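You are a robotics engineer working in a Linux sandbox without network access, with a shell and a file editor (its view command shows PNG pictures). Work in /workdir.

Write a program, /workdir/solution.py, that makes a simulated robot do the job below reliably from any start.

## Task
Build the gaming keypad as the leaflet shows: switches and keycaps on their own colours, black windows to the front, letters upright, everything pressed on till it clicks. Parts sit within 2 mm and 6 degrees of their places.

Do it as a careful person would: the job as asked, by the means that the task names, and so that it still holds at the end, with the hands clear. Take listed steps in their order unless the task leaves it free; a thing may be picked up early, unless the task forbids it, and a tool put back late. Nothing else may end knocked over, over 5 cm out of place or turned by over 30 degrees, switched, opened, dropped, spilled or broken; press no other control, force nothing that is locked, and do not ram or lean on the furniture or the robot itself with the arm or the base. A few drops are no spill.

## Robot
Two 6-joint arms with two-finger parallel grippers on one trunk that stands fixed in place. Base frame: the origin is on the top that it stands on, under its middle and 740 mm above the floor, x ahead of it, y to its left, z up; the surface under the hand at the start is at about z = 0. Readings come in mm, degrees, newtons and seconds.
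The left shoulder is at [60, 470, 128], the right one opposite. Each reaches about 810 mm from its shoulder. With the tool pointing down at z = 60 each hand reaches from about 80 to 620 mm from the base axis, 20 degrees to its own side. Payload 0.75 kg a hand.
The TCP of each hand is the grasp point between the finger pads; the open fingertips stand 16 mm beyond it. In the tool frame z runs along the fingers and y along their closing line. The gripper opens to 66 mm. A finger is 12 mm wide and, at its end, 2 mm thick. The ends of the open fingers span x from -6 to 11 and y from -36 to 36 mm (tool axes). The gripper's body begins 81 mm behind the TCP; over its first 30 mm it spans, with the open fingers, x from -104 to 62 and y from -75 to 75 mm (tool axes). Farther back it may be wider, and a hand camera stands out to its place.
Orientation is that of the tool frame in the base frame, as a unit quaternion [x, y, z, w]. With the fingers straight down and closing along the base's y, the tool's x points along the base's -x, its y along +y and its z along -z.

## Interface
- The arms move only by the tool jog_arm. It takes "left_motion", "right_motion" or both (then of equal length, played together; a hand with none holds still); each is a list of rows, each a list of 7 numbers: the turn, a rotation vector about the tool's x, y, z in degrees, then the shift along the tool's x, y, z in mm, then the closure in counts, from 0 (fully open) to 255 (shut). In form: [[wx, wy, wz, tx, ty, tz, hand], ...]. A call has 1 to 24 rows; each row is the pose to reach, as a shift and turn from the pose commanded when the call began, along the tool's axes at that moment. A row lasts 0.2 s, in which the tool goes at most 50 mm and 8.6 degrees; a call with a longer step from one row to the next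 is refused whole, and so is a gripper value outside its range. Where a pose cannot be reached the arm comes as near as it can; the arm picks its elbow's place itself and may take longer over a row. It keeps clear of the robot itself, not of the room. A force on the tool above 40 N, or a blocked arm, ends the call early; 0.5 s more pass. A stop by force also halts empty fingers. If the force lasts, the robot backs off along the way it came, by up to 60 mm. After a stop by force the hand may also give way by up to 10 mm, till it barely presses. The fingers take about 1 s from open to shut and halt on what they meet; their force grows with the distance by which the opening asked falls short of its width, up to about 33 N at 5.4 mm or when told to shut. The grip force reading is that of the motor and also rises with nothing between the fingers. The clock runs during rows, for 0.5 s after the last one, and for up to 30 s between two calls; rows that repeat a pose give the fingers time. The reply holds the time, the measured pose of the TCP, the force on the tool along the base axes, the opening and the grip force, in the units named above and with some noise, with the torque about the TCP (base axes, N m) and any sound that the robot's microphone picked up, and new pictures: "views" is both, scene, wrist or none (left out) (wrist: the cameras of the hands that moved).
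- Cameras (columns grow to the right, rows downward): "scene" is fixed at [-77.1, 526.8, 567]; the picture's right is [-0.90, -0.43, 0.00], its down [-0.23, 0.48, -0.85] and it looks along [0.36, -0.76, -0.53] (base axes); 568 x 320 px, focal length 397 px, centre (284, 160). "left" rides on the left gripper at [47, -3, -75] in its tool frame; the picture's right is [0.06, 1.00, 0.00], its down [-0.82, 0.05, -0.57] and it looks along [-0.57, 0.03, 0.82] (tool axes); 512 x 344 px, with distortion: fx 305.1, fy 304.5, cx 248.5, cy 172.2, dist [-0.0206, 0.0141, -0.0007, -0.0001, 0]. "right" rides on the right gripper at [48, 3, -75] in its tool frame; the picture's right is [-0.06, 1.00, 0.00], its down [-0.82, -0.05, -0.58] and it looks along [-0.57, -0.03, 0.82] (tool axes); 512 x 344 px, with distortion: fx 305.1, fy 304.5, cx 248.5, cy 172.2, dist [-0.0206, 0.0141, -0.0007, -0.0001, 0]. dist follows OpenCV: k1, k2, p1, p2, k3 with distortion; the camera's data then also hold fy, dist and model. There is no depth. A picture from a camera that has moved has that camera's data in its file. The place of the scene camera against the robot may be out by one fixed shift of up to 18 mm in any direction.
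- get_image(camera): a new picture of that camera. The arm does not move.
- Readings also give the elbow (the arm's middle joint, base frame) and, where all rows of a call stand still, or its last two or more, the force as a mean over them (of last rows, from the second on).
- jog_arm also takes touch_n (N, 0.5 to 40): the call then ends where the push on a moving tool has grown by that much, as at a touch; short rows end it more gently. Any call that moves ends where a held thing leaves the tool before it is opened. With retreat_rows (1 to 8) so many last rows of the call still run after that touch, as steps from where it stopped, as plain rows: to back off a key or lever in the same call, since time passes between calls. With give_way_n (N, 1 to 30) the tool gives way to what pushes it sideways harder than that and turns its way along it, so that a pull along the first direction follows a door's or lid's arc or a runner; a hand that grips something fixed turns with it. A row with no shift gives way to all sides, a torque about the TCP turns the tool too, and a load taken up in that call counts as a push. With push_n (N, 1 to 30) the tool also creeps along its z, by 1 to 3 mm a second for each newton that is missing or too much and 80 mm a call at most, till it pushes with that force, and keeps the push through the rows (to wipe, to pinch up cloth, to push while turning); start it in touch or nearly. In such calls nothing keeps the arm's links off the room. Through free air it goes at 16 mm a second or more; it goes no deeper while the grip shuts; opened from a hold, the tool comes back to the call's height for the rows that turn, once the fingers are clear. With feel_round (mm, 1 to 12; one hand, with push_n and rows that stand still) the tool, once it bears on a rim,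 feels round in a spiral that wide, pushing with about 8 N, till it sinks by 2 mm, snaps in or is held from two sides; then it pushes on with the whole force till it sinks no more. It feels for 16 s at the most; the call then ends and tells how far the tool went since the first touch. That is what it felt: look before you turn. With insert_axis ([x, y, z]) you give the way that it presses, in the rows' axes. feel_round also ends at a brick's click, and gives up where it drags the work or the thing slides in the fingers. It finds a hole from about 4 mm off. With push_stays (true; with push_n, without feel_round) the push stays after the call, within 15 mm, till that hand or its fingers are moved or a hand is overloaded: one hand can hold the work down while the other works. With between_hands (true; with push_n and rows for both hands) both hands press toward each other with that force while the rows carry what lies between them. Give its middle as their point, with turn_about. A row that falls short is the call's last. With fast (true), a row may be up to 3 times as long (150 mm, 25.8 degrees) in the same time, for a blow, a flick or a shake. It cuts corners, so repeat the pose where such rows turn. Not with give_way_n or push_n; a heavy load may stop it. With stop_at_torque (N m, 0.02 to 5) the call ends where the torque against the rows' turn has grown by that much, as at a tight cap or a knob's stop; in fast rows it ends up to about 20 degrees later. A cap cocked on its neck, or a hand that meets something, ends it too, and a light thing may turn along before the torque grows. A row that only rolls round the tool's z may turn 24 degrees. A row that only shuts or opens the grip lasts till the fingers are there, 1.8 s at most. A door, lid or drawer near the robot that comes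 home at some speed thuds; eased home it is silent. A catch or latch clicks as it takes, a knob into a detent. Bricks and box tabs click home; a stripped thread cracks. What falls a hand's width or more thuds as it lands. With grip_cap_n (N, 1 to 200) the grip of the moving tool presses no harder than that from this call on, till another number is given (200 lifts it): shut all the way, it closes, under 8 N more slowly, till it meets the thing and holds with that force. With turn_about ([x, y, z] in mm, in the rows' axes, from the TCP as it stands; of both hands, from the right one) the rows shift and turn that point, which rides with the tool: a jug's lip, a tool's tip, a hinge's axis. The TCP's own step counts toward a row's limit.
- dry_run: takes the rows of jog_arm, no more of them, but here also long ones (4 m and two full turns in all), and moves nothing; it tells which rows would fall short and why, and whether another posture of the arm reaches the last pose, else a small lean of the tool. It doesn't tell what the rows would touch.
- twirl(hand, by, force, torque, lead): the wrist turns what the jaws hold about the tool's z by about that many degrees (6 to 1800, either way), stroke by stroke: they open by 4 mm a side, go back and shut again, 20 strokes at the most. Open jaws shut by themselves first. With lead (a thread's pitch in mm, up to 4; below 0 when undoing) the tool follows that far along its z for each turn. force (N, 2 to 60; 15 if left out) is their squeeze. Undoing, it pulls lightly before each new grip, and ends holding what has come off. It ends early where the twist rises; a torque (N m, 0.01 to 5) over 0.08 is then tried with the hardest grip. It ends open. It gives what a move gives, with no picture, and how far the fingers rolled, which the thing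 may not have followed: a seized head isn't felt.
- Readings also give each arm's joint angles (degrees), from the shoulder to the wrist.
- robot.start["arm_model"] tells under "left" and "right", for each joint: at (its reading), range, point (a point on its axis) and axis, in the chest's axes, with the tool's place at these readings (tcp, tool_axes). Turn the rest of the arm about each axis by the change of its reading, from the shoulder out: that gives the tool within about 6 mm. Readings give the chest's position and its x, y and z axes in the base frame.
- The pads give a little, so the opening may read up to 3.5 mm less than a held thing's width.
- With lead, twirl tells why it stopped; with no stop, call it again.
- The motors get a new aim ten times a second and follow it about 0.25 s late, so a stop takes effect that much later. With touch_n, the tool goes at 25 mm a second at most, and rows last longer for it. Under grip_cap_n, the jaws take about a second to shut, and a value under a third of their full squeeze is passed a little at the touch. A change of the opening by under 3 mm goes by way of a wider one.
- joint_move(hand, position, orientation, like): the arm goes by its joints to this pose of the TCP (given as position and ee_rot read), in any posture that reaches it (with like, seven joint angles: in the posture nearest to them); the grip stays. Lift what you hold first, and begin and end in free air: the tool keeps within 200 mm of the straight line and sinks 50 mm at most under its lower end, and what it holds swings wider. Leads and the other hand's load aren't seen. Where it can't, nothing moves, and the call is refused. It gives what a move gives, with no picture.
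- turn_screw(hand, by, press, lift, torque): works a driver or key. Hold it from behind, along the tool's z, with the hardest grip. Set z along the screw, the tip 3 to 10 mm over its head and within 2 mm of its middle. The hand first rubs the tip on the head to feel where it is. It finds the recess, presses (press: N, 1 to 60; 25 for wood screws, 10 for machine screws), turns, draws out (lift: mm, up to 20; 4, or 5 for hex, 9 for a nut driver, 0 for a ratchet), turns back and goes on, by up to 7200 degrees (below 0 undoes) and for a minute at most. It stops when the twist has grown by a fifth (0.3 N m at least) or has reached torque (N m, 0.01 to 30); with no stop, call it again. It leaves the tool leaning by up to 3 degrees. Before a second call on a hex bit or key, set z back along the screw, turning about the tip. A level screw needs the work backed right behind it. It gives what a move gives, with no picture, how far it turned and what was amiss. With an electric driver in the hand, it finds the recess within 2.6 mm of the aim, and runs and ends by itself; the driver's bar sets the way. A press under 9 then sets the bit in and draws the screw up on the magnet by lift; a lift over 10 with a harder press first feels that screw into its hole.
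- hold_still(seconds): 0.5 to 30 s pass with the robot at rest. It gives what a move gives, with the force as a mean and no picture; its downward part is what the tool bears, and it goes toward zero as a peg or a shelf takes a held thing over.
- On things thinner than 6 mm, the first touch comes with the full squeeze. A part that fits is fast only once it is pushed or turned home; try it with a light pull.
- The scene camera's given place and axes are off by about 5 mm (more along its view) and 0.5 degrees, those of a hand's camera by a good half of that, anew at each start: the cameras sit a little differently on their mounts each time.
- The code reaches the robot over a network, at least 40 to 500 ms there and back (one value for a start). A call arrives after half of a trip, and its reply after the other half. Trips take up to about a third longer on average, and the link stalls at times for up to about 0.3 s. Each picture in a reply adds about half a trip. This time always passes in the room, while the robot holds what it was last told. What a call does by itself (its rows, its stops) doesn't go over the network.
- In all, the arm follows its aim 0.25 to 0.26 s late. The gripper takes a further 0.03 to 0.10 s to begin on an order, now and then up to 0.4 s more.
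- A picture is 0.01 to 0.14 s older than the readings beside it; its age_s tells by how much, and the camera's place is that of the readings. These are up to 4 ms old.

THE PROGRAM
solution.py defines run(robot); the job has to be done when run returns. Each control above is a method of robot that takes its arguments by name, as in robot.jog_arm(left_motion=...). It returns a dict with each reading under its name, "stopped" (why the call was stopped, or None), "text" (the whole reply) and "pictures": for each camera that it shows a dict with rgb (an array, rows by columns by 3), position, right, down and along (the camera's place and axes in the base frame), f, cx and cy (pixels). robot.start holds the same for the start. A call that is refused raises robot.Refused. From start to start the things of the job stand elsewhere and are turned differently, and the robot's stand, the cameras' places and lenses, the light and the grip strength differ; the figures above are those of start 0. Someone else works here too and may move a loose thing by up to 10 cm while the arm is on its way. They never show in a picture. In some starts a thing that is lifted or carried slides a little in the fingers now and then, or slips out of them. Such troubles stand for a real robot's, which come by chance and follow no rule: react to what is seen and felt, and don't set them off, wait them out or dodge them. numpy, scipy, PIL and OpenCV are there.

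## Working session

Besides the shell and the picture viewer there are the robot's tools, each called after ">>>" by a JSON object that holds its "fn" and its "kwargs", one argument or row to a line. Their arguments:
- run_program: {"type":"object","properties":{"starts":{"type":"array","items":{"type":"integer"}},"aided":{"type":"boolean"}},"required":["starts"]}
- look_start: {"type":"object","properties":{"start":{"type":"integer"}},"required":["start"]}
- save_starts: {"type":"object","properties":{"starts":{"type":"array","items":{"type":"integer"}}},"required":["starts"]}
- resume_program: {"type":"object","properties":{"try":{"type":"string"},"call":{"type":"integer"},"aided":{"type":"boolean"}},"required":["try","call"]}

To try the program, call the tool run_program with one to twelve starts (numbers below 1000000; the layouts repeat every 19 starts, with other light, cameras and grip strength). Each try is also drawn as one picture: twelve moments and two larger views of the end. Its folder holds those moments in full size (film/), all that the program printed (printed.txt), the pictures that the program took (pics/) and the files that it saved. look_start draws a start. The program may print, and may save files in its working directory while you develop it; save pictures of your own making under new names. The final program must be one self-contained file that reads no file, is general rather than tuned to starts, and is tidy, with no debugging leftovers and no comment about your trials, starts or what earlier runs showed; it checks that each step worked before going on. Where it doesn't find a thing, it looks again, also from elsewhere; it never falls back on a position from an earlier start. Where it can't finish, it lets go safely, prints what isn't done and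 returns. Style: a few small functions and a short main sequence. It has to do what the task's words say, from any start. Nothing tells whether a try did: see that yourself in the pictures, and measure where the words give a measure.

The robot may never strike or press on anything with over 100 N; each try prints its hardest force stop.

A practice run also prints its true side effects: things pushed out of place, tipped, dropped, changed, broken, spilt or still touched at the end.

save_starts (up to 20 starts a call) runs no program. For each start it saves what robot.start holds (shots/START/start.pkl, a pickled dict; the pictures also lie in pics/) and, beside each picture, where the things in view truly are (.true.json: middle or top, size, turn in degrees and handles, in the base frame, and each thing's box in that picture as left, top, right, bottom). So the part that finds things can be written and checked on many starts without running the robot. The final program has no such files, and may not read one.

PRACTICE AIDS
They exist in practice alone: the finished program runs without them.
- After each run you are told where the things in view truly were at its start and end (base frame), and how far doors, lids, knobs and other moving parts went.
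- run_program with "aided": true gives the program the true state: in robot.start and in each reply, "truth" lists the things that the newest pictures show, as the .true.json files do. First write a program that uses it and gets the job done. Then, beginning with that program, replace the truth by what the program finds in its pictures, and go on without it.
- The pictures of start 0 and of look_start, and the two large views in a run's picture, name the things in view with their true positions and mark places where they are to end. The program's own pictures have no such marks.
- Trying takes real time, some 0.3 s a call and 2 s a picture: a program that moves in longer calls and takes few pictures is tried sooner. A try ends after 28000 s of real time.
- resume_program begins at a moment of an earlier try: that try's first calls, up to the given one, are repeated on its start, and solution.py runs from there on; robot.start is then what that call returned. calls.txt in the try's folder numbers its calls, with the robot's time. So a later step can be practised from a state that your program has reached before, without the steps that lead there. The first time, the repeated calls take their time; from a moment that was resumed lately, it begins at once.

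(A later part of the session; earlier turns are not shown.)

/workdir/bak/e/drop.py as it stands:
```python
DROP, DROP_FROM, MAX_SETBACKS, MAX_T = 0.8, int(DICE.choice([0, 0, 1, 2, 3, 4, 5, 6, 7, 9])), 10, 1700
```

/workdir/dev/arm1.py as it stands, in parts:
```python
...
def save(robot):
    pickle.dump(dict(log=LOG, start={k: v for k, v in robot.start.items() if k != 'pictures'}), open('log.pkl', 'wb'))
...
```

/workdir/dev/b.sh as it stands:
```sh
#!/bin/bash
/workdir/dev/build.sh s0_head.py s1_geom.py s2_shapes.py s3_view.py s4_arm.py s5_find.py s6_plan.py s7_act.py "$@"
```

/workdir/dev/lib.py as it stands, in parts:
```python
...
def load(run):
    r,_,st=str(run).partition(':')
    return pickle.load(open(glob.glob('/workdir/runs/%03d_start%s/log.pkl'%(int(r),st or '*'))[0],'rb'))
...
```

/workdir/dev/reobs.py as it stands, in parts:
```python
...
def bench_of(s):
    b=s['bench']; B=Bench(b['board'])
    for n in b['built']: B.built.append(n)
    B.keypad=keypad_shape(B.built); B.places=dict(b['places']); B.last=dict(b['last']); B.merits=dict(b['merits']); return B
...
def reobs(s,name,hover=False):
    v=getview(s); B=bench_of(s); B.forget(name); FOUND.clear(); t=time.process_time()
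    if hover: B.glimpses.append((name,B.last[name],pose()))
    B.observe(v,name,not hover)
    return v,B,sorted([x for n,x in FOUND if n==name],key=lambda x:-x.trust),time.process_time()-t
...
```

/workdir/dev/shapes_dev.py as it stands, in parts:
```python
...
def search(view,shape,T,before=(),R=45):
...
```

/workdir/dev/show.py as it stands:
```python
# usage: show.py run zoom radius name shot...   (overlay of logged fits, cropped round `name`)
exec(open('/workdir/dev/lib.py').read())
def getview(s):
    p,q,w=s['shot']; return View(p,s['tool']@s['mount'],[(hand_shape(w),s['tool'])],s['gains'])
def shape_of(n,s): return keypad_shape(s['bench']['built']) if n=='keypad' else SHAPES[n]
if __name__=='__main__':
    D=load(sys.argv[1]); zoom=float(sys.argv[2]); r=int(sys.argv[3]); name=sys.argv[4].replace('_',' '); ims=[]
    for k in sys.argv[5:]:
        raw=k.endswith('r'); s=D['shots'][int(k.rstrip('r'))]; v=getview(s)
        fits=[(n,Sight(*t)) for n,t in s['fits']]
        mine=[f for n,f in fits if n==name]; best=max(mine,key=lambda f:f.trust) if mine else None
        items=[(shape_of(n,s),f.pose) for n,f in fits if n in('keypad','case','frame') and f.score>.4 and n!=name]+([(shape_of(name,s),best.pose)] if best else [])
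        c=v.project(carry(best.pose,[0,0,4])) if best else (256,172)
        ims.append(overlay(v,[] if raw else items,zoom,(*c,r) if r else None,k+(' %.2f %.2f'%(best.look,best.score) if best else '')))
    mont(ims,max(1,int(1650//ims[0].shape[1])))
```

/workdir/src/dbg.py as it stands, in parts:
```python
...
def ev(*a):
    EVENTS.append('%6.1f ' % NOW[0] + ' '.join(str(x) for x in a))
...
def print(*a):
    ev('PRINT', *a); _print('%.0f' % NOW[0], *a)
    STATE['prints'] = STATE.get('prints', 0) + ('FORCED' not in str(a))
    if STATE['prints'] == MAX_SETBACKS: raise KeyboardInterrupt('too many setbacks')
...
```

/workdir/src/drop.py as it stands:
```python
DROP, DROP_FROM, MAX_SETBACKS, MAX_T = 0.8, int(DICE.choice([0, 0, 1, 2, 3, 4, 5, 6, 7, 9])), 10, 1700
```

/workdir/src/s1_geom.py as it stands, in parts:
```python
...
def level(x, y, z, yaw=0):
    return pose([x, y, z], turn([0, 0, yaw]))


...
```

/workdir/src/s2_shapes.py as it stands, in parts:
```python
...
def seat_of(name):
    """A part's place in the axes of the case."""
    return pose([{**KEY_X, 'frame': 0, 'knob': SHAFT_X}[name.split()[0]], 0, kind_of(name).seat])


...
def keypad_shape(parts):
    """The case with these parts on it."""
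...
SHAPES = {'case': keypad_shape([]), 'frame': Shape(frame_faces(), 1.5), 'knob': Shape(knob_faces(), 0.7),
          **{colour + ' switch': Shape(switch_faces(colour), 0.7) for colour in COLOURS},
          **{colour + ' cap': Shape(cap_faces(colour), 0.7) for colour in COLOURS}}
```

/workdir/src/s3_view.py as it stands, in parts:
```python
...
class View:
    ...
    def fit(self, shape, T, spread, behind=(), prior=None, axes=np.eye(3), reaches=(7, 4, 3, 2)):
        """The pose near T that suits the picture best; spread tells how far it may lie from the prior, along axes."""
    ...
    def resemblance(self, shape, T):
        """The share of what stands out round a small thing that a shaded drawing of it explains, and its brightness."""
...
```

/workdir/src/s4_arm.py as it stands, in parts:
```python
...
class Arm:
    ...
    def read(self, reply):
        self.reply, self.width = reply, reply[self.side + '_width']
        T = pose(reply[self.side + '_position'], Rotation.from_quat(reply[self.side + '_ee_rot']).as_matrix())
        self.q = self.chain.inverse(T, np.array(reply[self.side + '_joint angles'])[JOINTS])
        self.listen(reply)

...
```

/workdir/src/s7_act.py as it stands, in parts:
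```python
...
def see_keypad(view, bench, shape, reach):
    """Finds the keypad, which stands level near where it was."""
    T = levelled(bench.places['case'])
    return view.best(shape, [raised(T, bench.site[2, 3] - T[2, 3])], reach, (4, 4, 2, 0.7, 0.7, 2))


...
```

>>> {"fn": "run_program", "kwargs": {
  "starts": [195,196,197,198,199,200,201,202,203,204,205,206]
}}

```text
start 195: the program ran to its end; ended at 736 s after 388 calls; force stops 0; side effects: none; picture: runs/027_start195/film.png
truly, at the start (base frame, mm): keypad case middle [98.0, 152.0, 17.0], turned 110.0 degrees; red key switch middle [225.0, 300.0, 14.0], turned -90.0 degrees; yellow key switch middle [272.0, 277.0, 14.0], turned -90.0 degrees; green key switch middle [220.0, 192.0, 14.0], turned 96.0 degrees; blue key switch middle [272.0, 232.0, 14.0], turned -90.0 degrees; white key switch middle [225.0, 255.0, 14.0], turned -90.0 degrees; red keycap middle [272.0, -32.0, 11.0], turned -90.0 degrees; yellow keycap middle [231.0, -1.0, 11.0], turned -139.0 degrees; green keycap middle [272.0, -77.0, 11.0], turned -90.0 degrees; blue keycap middle [225.0, -100.0, 11.0], turned -90.0 degrees; white keycap middle [225.0, -55.0, 11.0], turned -90.0 degrees; keypad top frame middle [324.0, 100.0, 17.0], turned -90.0 degrees; volume knob middle [335.0, -45.0, 14.0], turned -33.0 degrees; small beige work board middle [280.0, 100.0, 7.0], turned -90.0 degrees; keypad leaflet middle [492.0, 99.0, 133.0], turned -88.0 degrees; red t-shirt middle [463.0, 463.0, 44.0]
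truly, at the end (base frame, mm): keypad case middle [115.0, 5.0, 17.0], turned -90.0 degrees; red keycap middle [115.0, 55.0, 28.0], turned -90.0 degrees; yellow keycap middle [115.0, 36.0, 28.0], turned -89.0 degrees; green keycap middle [115.0, 16.0, 28.0], turned -91.0 degrees; blue keycap middle [115.0, -3.0, 28.0], turned -90.0 degrees; white keycap middle [115.0, -22.0, 28.0], turned -90.0 degrees; keypad top frame middle [115.0, 5.0, 20.0], turned -90.0 degrees; volume knob middle [115.0, -45.0, 32.0], turned -48.0 degrees; blue plug middle [229.0, -406.0, 6.0], turned 90.0 degrees; blue power lead middle [371.0, -426.0, 3.0]; yellow plug middle [229.0, -522.0, 6.0], turned 90.0 degrees; small beige work board middle [280.0, 100.0, 7.0], turned -90.0 degrees; red t-shirt middle [463.0, 463.0, 44.0]; modular power supply middle [310.0, -605.0, 76.0], turned -90.0 degrees; yellow power lead middle [409.0, -502.0, 3.0]; keypad leaflet middle [492.0, 99.0, 133.0], turned -88.0 degrees
736 the keypad is built
t 736 cpu 127 shots 89 calls 301

start 196: the program ran to its end; ended at 934 s after 465 calls; force stops 0; side effects: none; picture: runs/027_start196/film.png
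truly, at the start (base frame, mm): keypad case middle [142.0, -139.0, 17.0], turned -83.0 degrees; red key switch middle [225.0, 309.0, 14.0], turned -89.0 degrees; yellow key switch middle [272.0, 287.0, 14.0], turned -89.0 degrees; green key switch middle [226.0, 219.0, 14.0], turned -89.0 degrees; blue key switch middle [273.0, 242.0, 14.0], turned -89.0 degrees; white key switch middle [226.0, 264.0, 14.0], turned -89.0 degrees; red keycap middle [295.0, -5.0, 11.0], turned 94.0 degrees; yellow keycap middle [231.0, -1.0, 11.0], turned -89.0 degrees; green keycap middle [279.0, -67.0, 11.0], turned -89.0 degrees; blue keycap middle [245.0, -98.0, 11.0], turned 15.0 degrees; white keycap middle [232.0, -46.0, 11.0], turned -89.0 degrees; keypad top frame middle [328.0, 111.0, 17.0], turned -89.0 degrees; volume knob middle [126.0, 146.0, 8.0], turned 140.0 degrees; small beige work board middle [284.0, 110.0, 7.0], turned -89.0 degrees; keypad leaflet middle [532.0, 127.0, 133.0], turned -81.0 degrees; blue plug middle [229.0, -406.0, 6.0], turned 90.0 degrees
truly, at the end (base frame, mm): keypad case middle [112.0, 18.0, 17.0], turned -89.0 degrees; red keycap middle [111.0, 68.0, 28.0], turned -87.0 degrees; yellow keycap middle [112.0, 49.0, 28.0], turned -87.0 degrees; green keycap middle [112.0, 30.0, 28.0], turned -90.0 degrees; blue keycap middle [112.0, 10.0, 28.0], turned -89.0 degrees; white keycap middle [113.0, -9.0, 28.0], turned -90.0 degrees; keypad top frame middle [112.0, 18.0, 20.0], turned -88.0 degrees; volume knob middle [113.0, -32.0, 32.0], turned 124.0 degrees; blue plug middle [229.0, -406.0, 6.0], turned 90.0 degrees; blue plug middle [229.0, -446.0, 6.0], turned 90.0 degrees; yellow plug middle [229.0, -482.0, 6.0], turned 90.0 degrees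; blue power lead middle [371.0, -426.0, 3.0]; yellow plug middle [229.0, -522.0, 6.0], turned 90.0 degrees; small beige work board middle [284.0, 110.0, 7.0], turned -89.0 degrees; red t-shirt middle [463.0, 463.0, 44.0]; modular power supply middle [310.0, -605.0, 76.0], turned -90.0 degrees
436 red cap: stopped in row 4 (left hand): the held thing left the tool; the commanded pose is now the measured one
934 the keypad is built
t 934 cpu 138 shots 104 calls 363

start 197: the program ran to its end; ended at 918 s after 404 calls; force stops 0; side effects: none; picture: runs/027_start197/film.png
truly, at the start (base frame, mm): red key switch middle [215.0, 306.0, 14.0], turned -89.0 degrees; yellow key switch middle [262.0, 283.0, 14.0], turned -89.0 degrees; green key switch middle [216.0, 216.0, 14.0], turned -89.0 degrees; blue key switch middle [263.0, 238.0, 14.0], turned -89.0 degrees; white key switch middle [228.0, 253.0, 14.0], turned -145.0 degrees; red keycap middle [274.0, -34.0, 11.0], turned -117.0 degrees; yellow keycap middle [218.0, -4.0, 11.0], turned -89.0 degrees; green keycap middle [266.0, -71.0, 11.0], turned -89.0 degrees; blue keycap middle [220.0, -94.0, 11.0], turned -89.0 degrees; white keycap middle [219.0, -49.0, 11.0], turned -89.0 degrees; keypad top frame middle [316.0, 107.0, 17.0], turned -89.0 degrees; volume knob middle [316.0, 233.0, 14.0], turned 168.0 degrees; small beige work board middle [272.0, 106.0, 7.0], turned -89.0 degrees; keypad leaflet middle [501.0, 48.0, 133.0], turned -92.0 degrees; red t-shirt middle [463.0, 463.0, 44.0]
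truly, at the end (base frame, mm): keypad case middle [117.0, 9.0, 17.0], turned -90.0 degrees; red keycap middle [117.0, 59.0, 28.0], turned -88.0 degrees; yellow keycap middle [117.0, 40.0, 28.0], turned -89.0 degrees; green keycap middle [117.0, 21.0, 28.0], turned -91.0 degrees; blue keycap middle [117.0, 2.0, 28.0], turned -89.0 degrees; white keycap middle [117.0, -17.0, 28.0], turned -91.0 degrees; keypad top frame middle [117.0, 9.0, 20.0], turned -90.0 degrees; volume knob middle [117.0, -41.0, 32.0], turned 158.0 degrees; blue plug middle [229.0, -406.0, 6.0], turned 90.0 degrees; blue plug middle [229.0, -446.0, 6.0], turned 90.0 degrees; yellow plug middle [229.0, -482.0, 6.0], turned 90.0 degrees; blue power lead middle [371.0, -426.0, 3.0]; yellow plug middle [229.0, -522.0, 6.0], turned 90.0 degrees; small beige work board middle [272.0, 106.0, 7.0], turned -89.0 degrees; red t-shirt middle [463.0, 463.0, 44.0]; modular power supply middle [310.0, -605.0, 76.0], turned -90.0 degrees
918 the keypad is built
t 918 cpu 126 shots 90 calls 316

start 198: the program ran to its end; ended at 790 s after 417 calls; force stops 0; side effects: none; picture: runs/027_start198/film.png
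truly, at the start (base frame, mm): keypad case middle [89.0, 116.0, 17.0], turned 63.0 degrees; red key switch middle [239.0, 317.0, 14.0], turned -120.0 degrees; yellow key switch middle [272.0, 277.0, 14.0], turned -90.0 degrees; green key switch middle [225.0, 210.0, 14.0], turned -90.0 degrees; blue key switch middle [272.0, 232.0, 14.0], turned -90.0 degrees; white key switch middle [225.0, 255.0, 14.0], turned -90.0 degrees; red keycap middle [272.0, -32.0, 11.0], turned -90.0 degrees; yellow keycap middle [225.0, -10.0, 11.0], turned -90.0 degrees; green keycap middle [272.0, -77.0, 11.0], turned -90.0 degrees; blue keycap middle [222.0, -118.0, 11.0], turned 35.0 degrees; white keycap middle [225.0, -55.0, 11.0], turned -90.0 degrees; keypad top frame middle [324.0, 100.0, 17.0], turned -90.0 degrees; volume knob middle [191.0, 104.0, 11.0], turned -100.0 degrees; keypad leaflet middle [475.0, 22.0, 133.0], turned -89.0 degrees; small beige work board middle [280.0, 100.0, 7.0], turned -90.0 degrees; red t-shirt middle [463.0, 462.0, 44.0]
truly, at the end (base frame, mm): keypad case middle [117.0, 4.0, 17.0], turned -91.0 degrees; red keycap middle [118.0, 54.0, 28.0], turned -90.0 degrees; yellow keycap middle [118.0, 35.0, 28.0], turned -90.0 degrees; green keycap middle [117.0, 16.0, 28.0], turned -90.0 degrees; blue keycap middle [117.0, -3.0, 28.0], turned -90.0 degrees; white keycap middle [117.0, -22.0, 28.0], turned -90.0 degrees; keypad top frame middle [117.0, 4.0, 20.0], turned -91.0 degrees; volume knob middle [117.0, -46.0, 32.0], turned -2.0 degrees; blue plug middle [229.0, -406.0, 6.0], turned 90.0 degrees; blue plug middle [229.0, -446.0, 6.0], turned 90.0 degrees; yellow plug middle [229.0, -482.0, 6.0], turned 90.0 degrees; blue power lead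 middle [371.0, -426.0, 3.0]; yellow plug middle [229.0, -522.0, 6.0], turned 90.0 degrees; small beige work board middle [280.0, 100.0, 7.0], turned -90.0 degrees; red t-shirt middle [463.0, 462.0, 44.0]; yellow power lead middle [408.0, -502.0, 3.0]
790 the keypad is built
t 790 cpu 128 shots 94 calls 325

start 199: the program ran to its end; ended at 1408 s after 562 calls; force stops 0; side effects: none; picture: runs/027_start199/film.png
truly, at the start (base frame, mm): keypad case middle [88.0, 208.0, 17.0], turned -59.0 degrees; red key switch middle [223.0, 304.0, 14.0], turned -94.0 degrees; yellow key switch middle [268.0, 292.0, 14.0], turned 75.0 degrees; green key switch middle [217.0, 214.0, 14.0], turned -94.0 degrees; blue key switch middle [273.0, 214.0, 14.0], turned -130.0 degrees; white key switch middle [220.0, 259.0, 14.0], turned -94.0 degrees; red keycap middle [248.0, -31.0, 11.0], turned -94.0 degrees; yellow keycap middle [203.0, -5.0, 11.0], turned -94.0 degrees; green keycap middle [245.0, -75.0, 11.0], turned -94.0 degrees; blue keycap middle [197.0, -95.0, 11.0], turned -94.0 degrees; white keycap middle [200.0, -50.0, 11.0], turned -94.0 degrees; keypad top frame middle [309.0, 98.0, 17.0], turned -94.0 degrees; volume knob middle [191.0, -181.0, 8.0], turned -80.0 degrees; small beige work board middle [265.0, 101.0, 7.0], turned -94.0 degrees; keypad leaflet middle [502.0, 23.0, 133.0], turned -84.0 degrees; red t-shirt middle [463.0, 463.0, 44.0]
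truly, at the end (base frame, mm): keypad case middle [120.0, 3.0, 17.0], turned -94.0 degrees; red keycap middle [123.0, 53.0, 28.0], turned -95.0 degrees; yellow keycap middle [122.0, 34.0, 28.0], turned -95.0 degrees; green keycap middle [121.0, 15.0, 28.0], turned -94.0 degrees; blue keycap middle [119.0, -4.0, 28.0], turned -95.0 degrees; white keycap middle [118.0, -23.0, 28.0], turned -95.0 degrees; keypad top frame middle [120.0, 3.0, 20.0], turned -94.0 degrees; volume knob middle [116.0, -47.0, 32.0], turned -54.0 degrees; blue plug middle [229.0, -406.0, 6.0], turned 90.0 degrees; blue plug middle [229.0, -446.0, 6.0], turned 90.0 degrees; yellow plug middle [229.0, -482.0, 6.0], turned 90.0 degrees; blue power lead middle [371.0, -426.0, 3.0]; yellow plug middle [229.0, -522.0, 6.0], turned 90.0 degrees; small beige work board middle [265.0, 101.0, 7.0], turned -94.0 degrees; modular power supply middle [310.0, -605.0, 76.0], turned -90.0 degrees; yellow power lead middle [409.0, -502.0, 3.0]
237 yellow switch: it has slipped out of the fingers
238 yellow switch: stopped in row 1 (left hand): the held thing left the tool; the commanded pose is now the measured one
426 yellow switch: stopped in row 6 (left hand): the held thing left the tool; the commanded pose is now the measured one
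748 white switch: stopped in row 19 (left hand): the held thing left the tool; the commanded pose is now the measured one
1286 frame: the frame sits badly in the fingers
1408 the keypad is built
t 1408 cpu 287 shots 127 calls 437

start 200: the program ran to its end; ended at 1158 s after 516 calls; force stops 0; side effects: none; picture: runs/027_start200/film.png
truly, at the start (base frame, mm): keypad case middle [97.0, 131.0, 17.0], turned -12.0 degrees; red key switch middle [232.0, 260.0, 14.0], turned -92.0 degrees; yellow key switch middle [278.0, 236.0, 14.0], turned -92.0 degrees; green key switch middle [229.0, 170.0, 14.0], turned -92.0 degrees; blue key switch middle [281.0, 181.0, 14.0], turned 125.0 degrees; white key switch middle [238.0, 210.0, 14.0], turned -175.0 degrees; red keycap middle [269.0, -73.0, 11.0], turned -92.0 degrees; yellow keycap middle [223.0, -50.0, 11.0], turned -92.0 degrees; green keycap middle [267.0, -118.0, 11.0], turned -92.0 degrees; blue keycap middle [210.0, -128.0, 11.0], turned 101.0 degrees; white keycap middle [221.0, -95.0, 11.0], turned -92.0 degrees; keypad top frame middle [325.0, 57.0, 17.0], turned -92.0 degrees; volume knob middle [368.0, -64.0, 10.0], turned 87.0 degrees; keypad leaflet middle [520.0, 47.0, 133.0], turned -88.0 degrees; small beige work board middle [281.0, 59.0, 7.0], turned -92.0 degrees; red t-shirt middle [463.0, 413.0, 44.0]
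truly, at the end (base frame, mm): keypad case middle [111.0, -6.0, 17.0], turned -92.0 degrees; red keycap middle [113.0, 44.0, 28.0], turned -93.0 degrees; yellow keycap middle [112.0, 24.0, 28.0], turned -94.0 degrees; green keycap middle [111.0, 5.0, 28.0], turned -93.0 degrees; blue keycap middle [111.0, -14.0, 28.0], turned -92.0 degrees; white keycap middle [110.0, -33.0, 28.0], turned -94.0 degrees; keypad top frame middle [111.0, -6.0, 20.0], turned -92.0 degrees; volume knob middle [109.0, -56.0, 32.0], turned 24.0 degrees; blue plug middle [229.0, -456.0, 6.0], turned 90.0 degrees; blue power lead middle [371.0, -476.0, 3.0]; red t-shirt middle [463.0, 413.0, 44.0]; small beige work board middle [281.0, 58.0, 7.0], turned -92.0 degrees; keypad leaflet middle [520.0, 47.0, 133.0], turned -88.0 degrees
301 green switch: stopped in row 12 (left hand): the held thing left the tool; the commanded pose is now the measured one
1158 the keypad is built
t 1158 cpu 212 shots 118 calls 400

start 201: the program ran to its end; ended at 752 s after 410 calls; force stops 0; side effects: none; picture: runs/027_start201/film.png
truly, at the start (base frame, mm): keypad case middle [65.0, 211.0, 17.0], turned 86.0 degrees; red key switch middle [154.0, 295.0, 14.0], turned -90.0 degrees; yellow key switch middle [201.0, 272.0, 14.0], turned -90.0 degrees; green key switch middle [141.0, 186.0, 14.0], turned -48.0 degrees; blue key switch middle [201.0, 227.0, 14.0], turned -90.0 degrees; white key switch middle [154.0, 250.0, 14.0], turned -90.0 degrees; red keycap middle [200.0, -37.0, 11.0], turned -90.0 degrees; yellow keycap middle [153.0, -15.0, 11.0], turned -90.0 degrees; green keycap middle [200.0, -82.0, 11.0], turned -90.0 degrees; blue keycap middle [153.0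, -105.0, 11.0], turned -90.0 degrees; white keycap middle [153.0, -60.0, 11.0], turned -90.0 degrees; keypad top frame middle [253.0, 94.0, 17.0], turned -90.0 degrees; volume knob middle [51.0, -138.0, 8.0], turned 140.0 degrees; keypad leaflet middle [446.0, 76.0, 133.0], turned -78.0 degrees; small beige work board middle [209.0, 94.0, 7.0], turned -90.0 degrees; red t-shirt middle [413.0, 462.0, 44.0]
truly, at the end (base frame, mm): keypad case middle [150.0, 84.0, 23.0], turned -90.0 degrees; red keycap middle [149.0, 134.0, 34.0], turned -89.0 degrees; yellow keycap middle [150.0, 115.0, 34.0], turned -90.0 degrees; green keycap middle [150.0, 96.0, 34.0], turned -91.0 degrees; blue keycap middle [150.0, 77.0, 34.0], turned -89.0 degrees; white keycap middle [150.0, 58.0, 34.0], turned -92.0 degrees; keypad top frame middle [150.0, 84.0, 26.0], turned -90.0 degrees; volume knob middle [150.0, 34.0, 38.0], turned 23.0 degrees; blue plug middle [179.0, -406.0, 6.0], turned 90.0 degrees; blue plug middle [179.0, -446.0, 6.0], turned 90.0 degrees; blue power lead middle [321.0, -426.0, 3.0]; yellow plug middle [179.0, -482.0, 6.0], turned 90.0 degrees; yellow plug middle [179.0, -522.0, 6.0], turned 90.0 degrees; red t-shirt middle [413.0, 462.0, 44.0]; yellow power lead middle [358.0, -502.0, 3.0]; modular power supply middle [260.0, -605.0, 76.0], turned -90.0 degrees
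695 knob: the knob is not where it was seen
752 the keypad is built
t 752 cpu 124 shots 93 calls 319

start 202: the program ran to its end; ended at 1014 s after 454 calls; force stops 0; side effects: none; picture: runs/027_start202/film.png
truly, at the start (base frame, mm): keypad case middle [125.0, 224.0, 17.0], turned -110.0 degrees; red key switch middle [214.0, 204.0, 14.0], turned -89.0 degrees; yellow key switch middle [277.0, 173.0, 14.0], turned 28.0 degrees; green key switch middle [215.0, 114.0, 14.0], turned -89.0 degrees; blue key switch middle [262.0, 137.0, 14.0], turned -89.0 degrees; white key switch middle [215.0, 159.0, 14.0], turned -89.0 degrees; red keycap middle [265.0, -127.0, 11.0], turned -89.0 degrees; yellow keycap middle [218.0, -106.0, 11.0], turned -89.0 degrees; green keycap middle [285.0, -191.0, 11.0], turned -140.0 degrees; blue keycap middle [219.0, -196.0, 11.0], turned -89.0 degrees; white keycap middle [219.0, -151.0, 11.0], turned -89.0 degrees; keypad top frame middle [316.0, 5.0, 17.0], turned -89.0 degrees; volume knob middle [118.0, -46.0, 8.0], turned -128.0 degrees; red t-shirt middle [463.0, 363.0, 44.0]; small beige work board middle [272.0, 5.0, 7.0], turned -89.0 degrees; keypad leaflet middle [494.0, -46.0, 133.0], turned -88.0 degrees
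truly, at the end (base frame, mm): keypad case middle [209.0, 11.0, 23.0], turned -89.0 degrees; red key switch middle [208.0, 61.0, 25.0], turned -89.0 degrees; yellow key switch middle [208.0, 42.0, 25.0], turned -89.0 degrees; green key switch middle [209.0, 23.0, 25.0], turned -91.0 degrees; blue key switch middle [209.0, 4.0, 25.0], turned -89.0 degrees; white key switch middle [209.0, -15.0, 25.0], turned -89.0 degrees; red keycap middle [208.0, 61.0, 34.0], turned -90.0 degrees; yellow keycap middle [208.0, 42.0, 34.0], turned -90.0 degrees; green keycap middle [209.0, 23.0, 34.0], turned -90.0 degrees; blue keycap middle [209.0, 4.0, 34.0], turned -89.0 degrees; white keycap middle [209.0, -15.0, 34.0], turned -90.0 degrees; keypad top frame middle [209.0, 11.0, 26.0], turned -89.0 degrees; volume knob middle [210.0, -39.0, 38.0], turned -156.0 degrees; blue plug middle [229.0, -506.0, 6.0], turned 90.0 degrees; red t-shirt middle [463.0, 363.0, 44.0]; blue plug middle [229.0, -546.0, 6.0], turned 90.0 degrees
784 knob: stopped in row 9 (right hand): the held thing left the tool; the commanded pose is now the measured one
1014 the keypad is built
t 1014 cpu 175 shots 105 calls 351

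start 203: the program ran to its end; ended at 838 s after 380 calls; force stops 0; side effects: none; picture: runs/027_start203/film.png
truly, at the start (base frame, mm): keypad case middle [74.0, 116.0, 17.0], turned 101.0 degrees; red key switch middle [183.0, 341.0, 14.0], turned -90.0 degrees; yellow key switch middle [230.0, 318.0, 14.0], turned -90.0 degrees; green key switch middle [183.0, 251.0, 14.0], turned -90.0 degrees; blue key switch middle [230.0, 273.0, 14.0], turned -90.0 degrees; white key switch middle [183.0, 296.0, 14.0], turned -90.0 degrees; red keycap middle [244.0, 13.0, 11.0], turned 24.0 degrees; yellow keycap middle [183.0, 31.0, 11.0], turned -90.0 degrees; green keycap middle [230.0, -36.0, 11.0], turned -90.0 degrees; blue keycap middle [183.0, -59.0, 11.0], turned -90.0 degrees; white keycap middle [183.0, -14.0, 11.0], turned -90.0 degrees; keypad top frame middle [282.0, 141.0, 17.0], turned -90.0 degrees; volume knob middle [250.0, -78.0, 14.0], turned -100.0 degrees; yellow power lead middle [358.0, -452.0, 3.0]; blue power lead middle [321.0, -376.0, 3.0]; modular power supply middle [260.0, -555.0, 76.0], turned -90.0 degrees
truly, at the end (base frame, mm): keypad case middle [114.0, 12.0, 17.0], turned -89.0 degrees; green key switch middle [114.0, 23.0, 19.0], turned -89.0 degrees; red keycap middle [114.0, 62.0, 28.0], turned -90.0 degrees; yellow keycap middle [114.0, 42.0, 28.0], turned -90.0 degrees; green keycap middle [114.0, 23.0, 28.0], turned -90.0 degrees; blue keycap middle [114.0, 4.0, 28.0], turned -89.0 degrees; white keycap middle [114.0, -15.0, 28.0], turned -91.0 degrees; keypad top frame middle [114.0, 12.0, 20.0], turned -90.0 degrees; volume knob middle [115.0, -38.0, 32.0], turned -26.0 degrees; blue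 plug middle [179.0, -356.0, 6.0], turned 90.0 degrees; blue plug middle [179.0, -396.0, 6.0], turned 90.0 degrees; blue power lead middle [321.0, -376.0, 3.0]; yellow plug middle [179.0, -432.0, 6.0], turned 90.0 degrees; yellow plug middle [179.0, -472.0, 6.0], turned 90.0 degrees; modular power supply middle [260.0, -555.0, 76.0], turned -90.0 degrees; yellow power lead middle [358.0, -452.0, 3.0]
838 the keypad is built
t 838 cpu 123 shots 89 calls 293

start 204: the program ran to its end; ended at 770 s after 404 calls; force stops 0; side effects: none; picture: runs/027_start204/film.png
truly, at the start (base frame, mm): keypad case middle [136.0, 19.0, 21.0], turned 94.0 degrees; red key switch middle [175.0, 200.0, 14.0], turned -90.0 degrees; yellow key switch middle [222.0, 177.0, 14.0], turned -90.0 degrees; green key switch middle [175.0, 110.0, 14.0], turned -90.0 degrees; blue key switch middle [222.0, 132.0, 14.0], turned -90.0 degrees; white key switch middle [175.0, 155.0, 14.0], turned -90.0 degrees; red keycap middle [222.0, -132.0, 11.0], turned -90.0 degrees; yellow keycap middle [175.0, -110.0, 11.0], turned -90.0 degrees; green keycap middle [222.0, -177.0, 11.0], turned -90.0 degrees; blue keycap middle [175.0, -200.0, 11.0], turned -90.0 degrees; white keycap middle [175.0, -155.0, 11.0], turned -90.0 degrees; keypad top frame middle [274.0, 0.0, 17.0], turned -90.0 degrees; volume knob middle [210.0, 22.0, 14.0], turned 119.0 degrees; keypad leaflet middle [435.0, 6.0, 133.0], turned -89.0 degrees; small beige work board middle [230.0, 0.0, 7.0], turned -90.0 degrees; red t-shirt middle [413.0, 363.0, 44.0]
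truly, at the end (base frame, mm): keypad case middle [115.0, -10.0, 17.0], turned -91.0 degrees; green key switch middle [115.0, 2.0, 19.0], turned -90.0 degrees; blue key switch middle [115.0, -17.0, 19.0], turned -90.0 degrees; white key switch middle [115.0, -36.0, 19.0], turned -91.0 degrees; red keycap middle [116.0, 40.0, 28.0], turned -90.0 degrees; yellow keycap middle [115.0, 21.0, 28.0], turned -92.0 degrees; green keycap middle [115.0, 2.0, 28.0], turned -92.0 degrees; blue keycap middle [115.0, -17.0, 28.0], turned -91.0 degrees; white keycap middle [115.0, -36.0, 28.0], turned -93.0 degrees; keypad top frame middle [115.0, -10.0, 20.0], turned -91.0 degrees; volume knob middle [115.0, -60.0, 32.0], turned 118.0 degrees; red t-shirt middle [413.0, 363.0, 44.0]; blue plug middle [179.0, -506.0, 6.0], turned 90.0 degrees; blue plug middle [179.0, -546.0, 6.0], turned 90.0 degrees; blue power lead middle [321.0, -526.0, 3.0]; yellow plug middle [179.0, -582.0, 6.0], turned 90.0 degrees
770 the keypad is built
t 770 cpu 140 shots 93 calls 313

start 205: the program ran to its end; ended at 1104 s after 507 calls; force stops 0; side effects: none; picture: runs/027_start205/film.png
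truly, at the start (base frame, mm): keypad case middle [169.0, 33.0, 22.0], turned -133.0 degrees; red key switch middle [175.0, 250.0, 14.0], turned -90.0 degrees; yellow key switch middle [222.0, 227.0, 14.0], turned -90.0 degrees; green key switch middle [175.0, 160.0, 14.0], turned -90.0 degrees; blue key switch middle [241.0, 179.0, 14.0], turned 74.0 degrees; white key switch middle [175.0, 205.0, 14.0], turned -90.0 degrees; red keycap middle [241.0, -70.0, 11.0], turned -62.0 degrees; yellow keycap middle [175.0, -60.0, 11.0], turned -90.0 degrees; green keycap middle [222.0, -127.0, 11.0], turned -90.0 degrees; blue keycap middle [175.0, -150.0, 11.0], turned -90.0 degrees; white keycap middle [175.0, -105.0, 11.0], turned -90.0 degrees; keypad top frame middle [274.0, 50.0, 17.0], turned -90.0 degrees; volume knob middle [138.0, -201.0, 8.0], turned -39.0 degrees; keypad leaflet middle [470.0, 44.0, 133.0], turned -84.0 degrees; small beige work board middle [230.0, 50.0, 7.0], turned -90.0 degrees; blue power lead middle [321.0, -476.0, 3.0]
truly, at the end (base frame, mm): keypad case middle [110.0, -15.0, 17.0], turned -89.0 degrees; red keycap middle [109.0, 35.0, 28.0], turned -91.0 degrees; yellow keycap middle [109.0, 16.0, 28.0], turned -90.0 degrees; green keycap middle [109.0, -3.0, 28.0], turned -90.0 degrees; blue keycap middle [110.0, -22.0, 28.0], turned -90.0 degrees; white keycap middle [110.0, -41.0, 28.0], turned -90.0 degrees; keypad top frame middle [110.0, -15.0, 20.0], turned -89.0 degrees; volume knob middle [110.0, -65.0, 32.0], turned -24.0 degrees; blue plug middle [179.0, -456.0, 6.0], turned 90.0 degrees; red t-shirt middle [413.0, 413.0, 44.0]; blue plug middle [179.0, -496.0, 6.0], turned 90.0 degrees; blue power lead middle [321.0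, -476.0, 3.0]; yellow plug middle [179.0, -532.0, 6.0], turned 90.0 degrees; yellow plug middle [179.0, -572.0, 6.0], turned 90.0 degrees; yellow power lead middle [359.0, -552.0, 3.0]; small beige work board middle [230.0, 50.0, 7.0], turned -90.0 degrees
89 red switch: stopped in row 10 (left hand): the held thing left the tool; the commanded pose is now the measured one
247 yellow switch: stopped in row 6 (left hand): the held thing left the tool; the commanded pose is now the measured one
425 yellow switch: stopped in row 9 (right hand): the held thing left the tool; the commanded pose is now the measured one
1104 the keypad is built
t 1104 cpu 295 shots 118 calls 391

start 206: the program ran to its end; ended at 1118 s after 528 calls; force stops 0; side effects: none; picture: runs/027_start206/film.png
truly, at the start (base frame, mm): keypad case middle [209.0, 90.0, 22.0], turned -35.0 degrees; red key switch middle [208.0, 302.0, 14.0], turned -43.0 degrees; yellow key switch middle [272.0, 280.0, 14.0], turned -91.0 degrees; green key switch middle [224.0, 214.0, 14.0], turned -91.0 degrees; blue key switch middle [271.0, 235.0, 14.0], turned -91.0 degrees; white key switch middle [225.0, 259.0, 14.0], turned -91.0 degrees; red keycap middle [266.0, -29.0, 11.0], turned -91.0 degrees; yellow keycap middle [200.0, -1.0, 11.0], turned -105.0 degrees; green keycap middle [265.0, -74.0, 11.0], turned -91.0 degrees; blue keycap middle [217.0, -96.0, 11.0], turned -91.0 degrees; white keycap middle [218.0, -51.0, 11.0], turned -91.0 degrees; keypad top frame middle [321.0, 102.0, 17.0], turned -91.0 degrees; volume knob middle [136.0, -145.0, 8.0], turned -3.0 degrees; small beige work board middle [277.0, 103.0, 7.0], turned -91.0 degrees; keypad leaflet middle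 [511.0, 117.0, 133.0], turned -81.0 degrees; red t-shirt middle [463.0, 462.0, 44.0]
truly, at the end (base frame, mm): keypad case middle [123.0, 12.0, 17.0], turned -89.0 degrees; red keycap middle [122.0, 62.0, 28.0], turned -90.0 degrees; yellow keycap middle [123.0, 43.0, 28.0], turned -89.0 degrees; green keycap middle [123.0, 24.0, 28.0], turned -88.0 degrees; blue keycap middle [124.0, 5.0, 28.0], turned -89.0 degrees; white keycap middle [124.0, -14.0, 28.0], turned -90.0 degrees; keypad top frame middle [123.0, 12.0, 20.0], turned -89.0 degrees; volume knob middle [125.0, -38.0, 32.0], turned 48.0 degrees; blue plug middle [229.0, -406.0, 6.0], turned 90.0 degrees; blue plug middle [229.0, -446.0, 6.0], turned 90.0 degrees; yellow plug middle [229.0, -482.0, 6.0], turned 90.0 degrees; blue power lead middle [371.0, -426.0, 3.0]; yellow plug middle [229.0, -522.0, 6.0], turned 90.0 degrees; small beige work board middle [277.0, 103.0, 7.0], turned -91.0 degrees; red t-shirt middle [463.0, 462.0, 44.0]; modular power supply middle [310.0, -605.0, 76.0], turned -90.0 degrees
90 red switch: stopped in row 14 (left hand): the held thing left the tool; the commanded pose is now the measured one
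312 green switch: stopped in row 17 (left hand): the held thing left the tool; the commanded pose is now the measured one
1118 the keypad is built
t 1118 cpu 174 shots 117 calls 413
```

```bash
cd /workdir; export OMP_NUM_THREADS=1; cat > dev/spins.py <<'E'
# margins of the right quarter turn, in the shot before gripping and in the one after pressing
exec(open('/workdir/dev/reobs.py').read().rsplit('if __name__',1)[0])
import re
def margins(v,name,T):
    ts=[]
    for spin in (0,90,180,270):
        s=v.fit(SHAPES[name],T@level(0,0,0,spin),(1,1,.5,2,2,3),v.known,reaches=(3,2)); ts.append((v.resemblance(SHAPES[name],s.pose)[0],s.score))
    ts=np.array(ts); tr=ts@[1,.4]; return tr[0]-tr[1:].max(), ts[0,1]-ts[1:,1].max()
for d in sys.argv[1:]:
    D=pickle.load(open(d+'/log.pkl','rb')); ev=open(d+'/events.txt').read().split('\n'); out=[]
    for i,l in enumerate(ev):
        m=re.search(r'confirm (\w+ (switch|cap))',l)
        if m:
            k=int(next(re.search(r'#(\d+)',x).group(1) for x in ev[i::-1] if '#' in x)); s=D['shots'][k]; name=m.group(1)
            v=getview(s); B=bench_of(s); B.site=B.places['case']; K=see_keypad(v,B,keypad_shape(B.built+[name]),20).pose
            v.known=[(B.keypad,K)]
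            out.append('%.2f/%.2f'%margins(v,name,K@seat_of(name)))
    print(d[-3:],*out,flush=True)
E
ds=(runs/027_*); (python3 dev/spins.py ${ds[@]:0:6} > /tmp/a.txt 2>&1 & python3 dev/spins.py ${ds[@]:6} > /tmp/b.txt 2>&1; wait); cat /tmp/a.txt /tmp/b.txt
```

```text
195 0.14/0.10 0.22/0.10 0.10/0.12 0.16/0.10 0.40/0.15 0.16/0.19 0.27/0.18 0.28/0.15 0.29/0.23 0.41/0.23
196 0.15/0.07 0.26/0.08 0.10/0.09 0.15/0.05 0.43/0.10 0.19/0.21 0.27/0.14 0.32/0.14 0.38/0.29 0.46/0.24
197 0.12/0.11 0.21/0.11 0.06/0.09 0.13/0.11 0.35/0.14 0.15/0.17 0.24/0.17 0.27/0.09 0.32/0.21 0.41/0.20
198 0.16/0.12 0.25/0.12 0.08/0.10 0.18/0.12 0.37/0.15 0.12/0.13 0.28/0.17 0.28/0.14 0.34/0.23 0.42/0.22
199 0.15/0.11 0.42/0.12 0.11/0.14 0.17/0.13 0.56/0.14 0.22/0.13 0.31/0.12 0.25/0.16 0.28/0.25 0.41/0.25
200 0.12/0.06 0.21/0.07 0.07/0.06 0.15/0.06 0.39/0.11 0.29/0.24 0.28/0.13 0.28/0.12 0.35/0.24 0.41/0.23
201 0.39/0.10 0.42/0.11 0.16/0.13 0.25/0.09 0.57/0.14 0.20/0.14 0.40/0.15 0.34/0.16 0.34/0.24 0.39/0.24
202 0.13/0.11 0.37/0.11 0.24/0.09 0.33/0.10 0.72/0.15 0.23/0.16 0.38/0.14 0.32/0.15 0.35/0.24 0.44/0.24
203 0.12/0.10 0.22/0.11 0.07/0.09 0.14/0.10 0.41/0.12 0.18/0.18 0.28/0.17 0.25/0.15 0.31/0.27 0.42/0.17
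204 0.11/0.12 0.19/0.11 0.09/0.12 0.15/0.11 0.40/0.14 0.25/0.16 0.35/0.11 0.32/0.14 0.37/0.25 0.46/0.24
205 0.12/0.07 0.22/0.10 0.08/0.08 0.19/0.09 0.48/0.14 0.24/0.16 0.38/0.20 0.30/0.11 0.33/0.24 0.43/0.27
206 0.13/0.09 0.25/0.10 0.07/0.12 0.14/0.10 0.44/0.12 0.15/0.18 0.23/0.17 0.27/0.14 0.27/0.24 0.39/0.26
```

View /workdir/runs/027_start199/film.png

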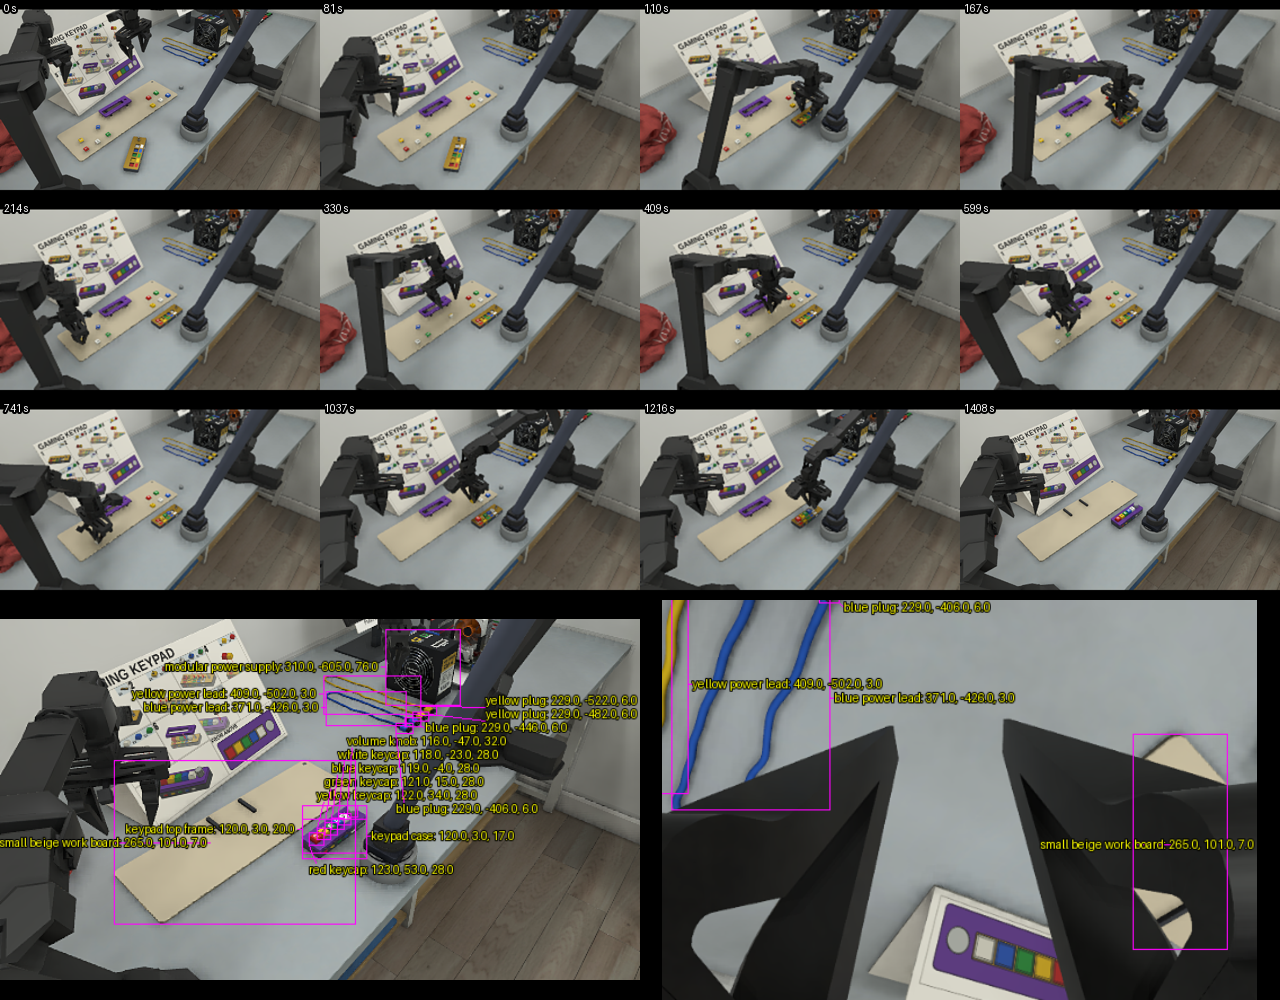

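```bash
cd /workdir; ls my | head -50; ls shots | head -30; ls start0/pics pics | head -20
```

```text
a.png
a.txt
b.txt
cap.png
cap.txt
casefit.pkl
close.pkl
f.pkl
fk0.pkl
fk1.pkl
fl.pkl
hyp0.pkl
hyp1.pkl
looks0.pkl
looks1.pkl
m.png
m1.png
o1.txt
o2.txt
obs0.pkl
obs1.pkl
parts.pkl
prof
rows0.pkl
rows1.pkl
s10.png
s19.png
s21.png
s27.png
s30.png
s35.png
s36.png
scenes0.png
scenes12.png
scenes18.png
scenes6.png
survey.pkl
survey2.pkl
sw.txt
switch.png
views_10.pkl
views_19.pkl
views_21.pkl
views_27.pkl
views_30.pkl
views_35.pkl
views_36.pkl
0
1
10
11
12
13
14
15
16
17
18
2
3
4
5
6
7
8
9
pics:

start0/pics:
000_left.json
000_left.png
000_right.json
000_right.png
000_scene.json
000_scene.png
```

```bash
cd /workdir; python3 - <<'E'
from PIL import Image
import glob
im=Image.open('runs/027_start199/'+sorted(__import__('os').listdir('runs/027_start199'))[0]) if 0 else None
fs=sorted(glob.glob('runs/027_start199/film/*')); print(fs[-3:],[Image.open(f).size for f in fs[-3:]])
for s in range(19):
    f=f'shots/{s}/pics/000_left.png'
ims=[Image.open(f'shots/{s}/pics/000_{c}.png').rotate(180).resize((768,516),Image.LANCZOS) for s,c in ((11,'left'),(13,'left'))] if glob.glob('shots/11/pics/000_left.png') else print(glob.glob('shots/11/pics/*'))
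W=Image.new('RGB',(1536,516)); [W.paste(i,(768*k,0)) for k,i in enumerate(ims)]; W.save('my/leaf.png')
E
```

```text
['runs/027_start199/film/09_1037s.png', 'runs/027_start199/film/10_1216s.png', 'runs/027_start199/film/11_1408s.png'] [(640, 400), (640, 400), (640, 400)]
```

View /workdir/my/leaf.png

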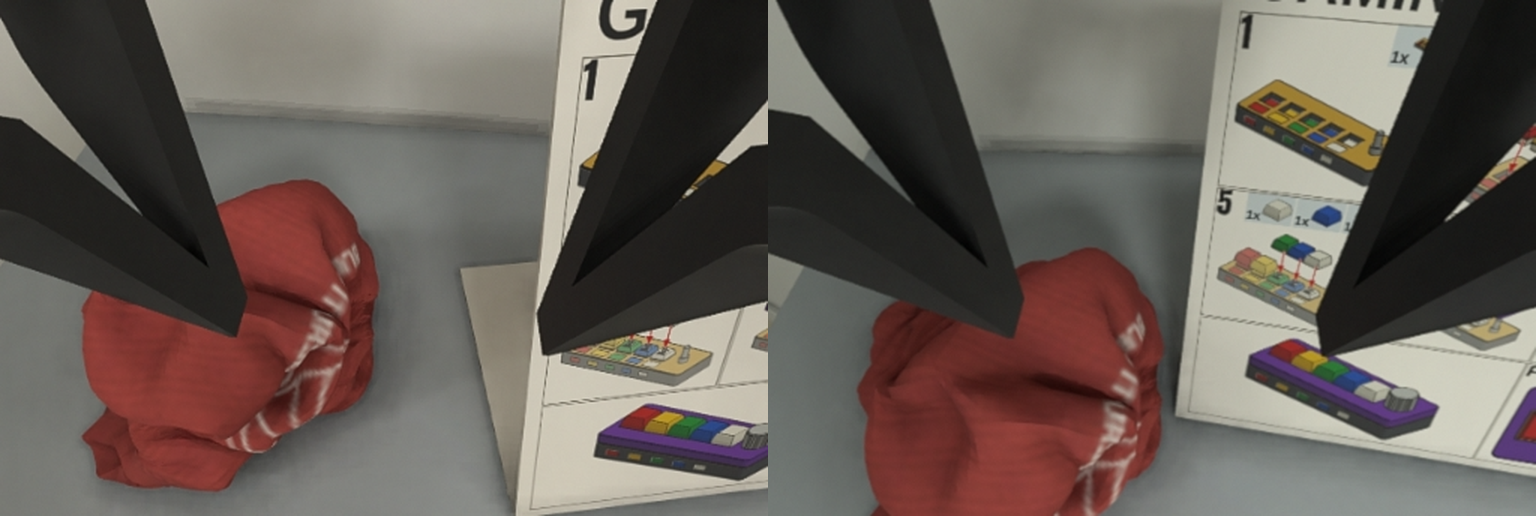

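```bash
cd /workdir; rm -rf bak/e; cp -r src bak/e; dev/b.sh dbg.py drop.py; python3 -c "import solution; print('ok')"
```

```text
built
ok
```

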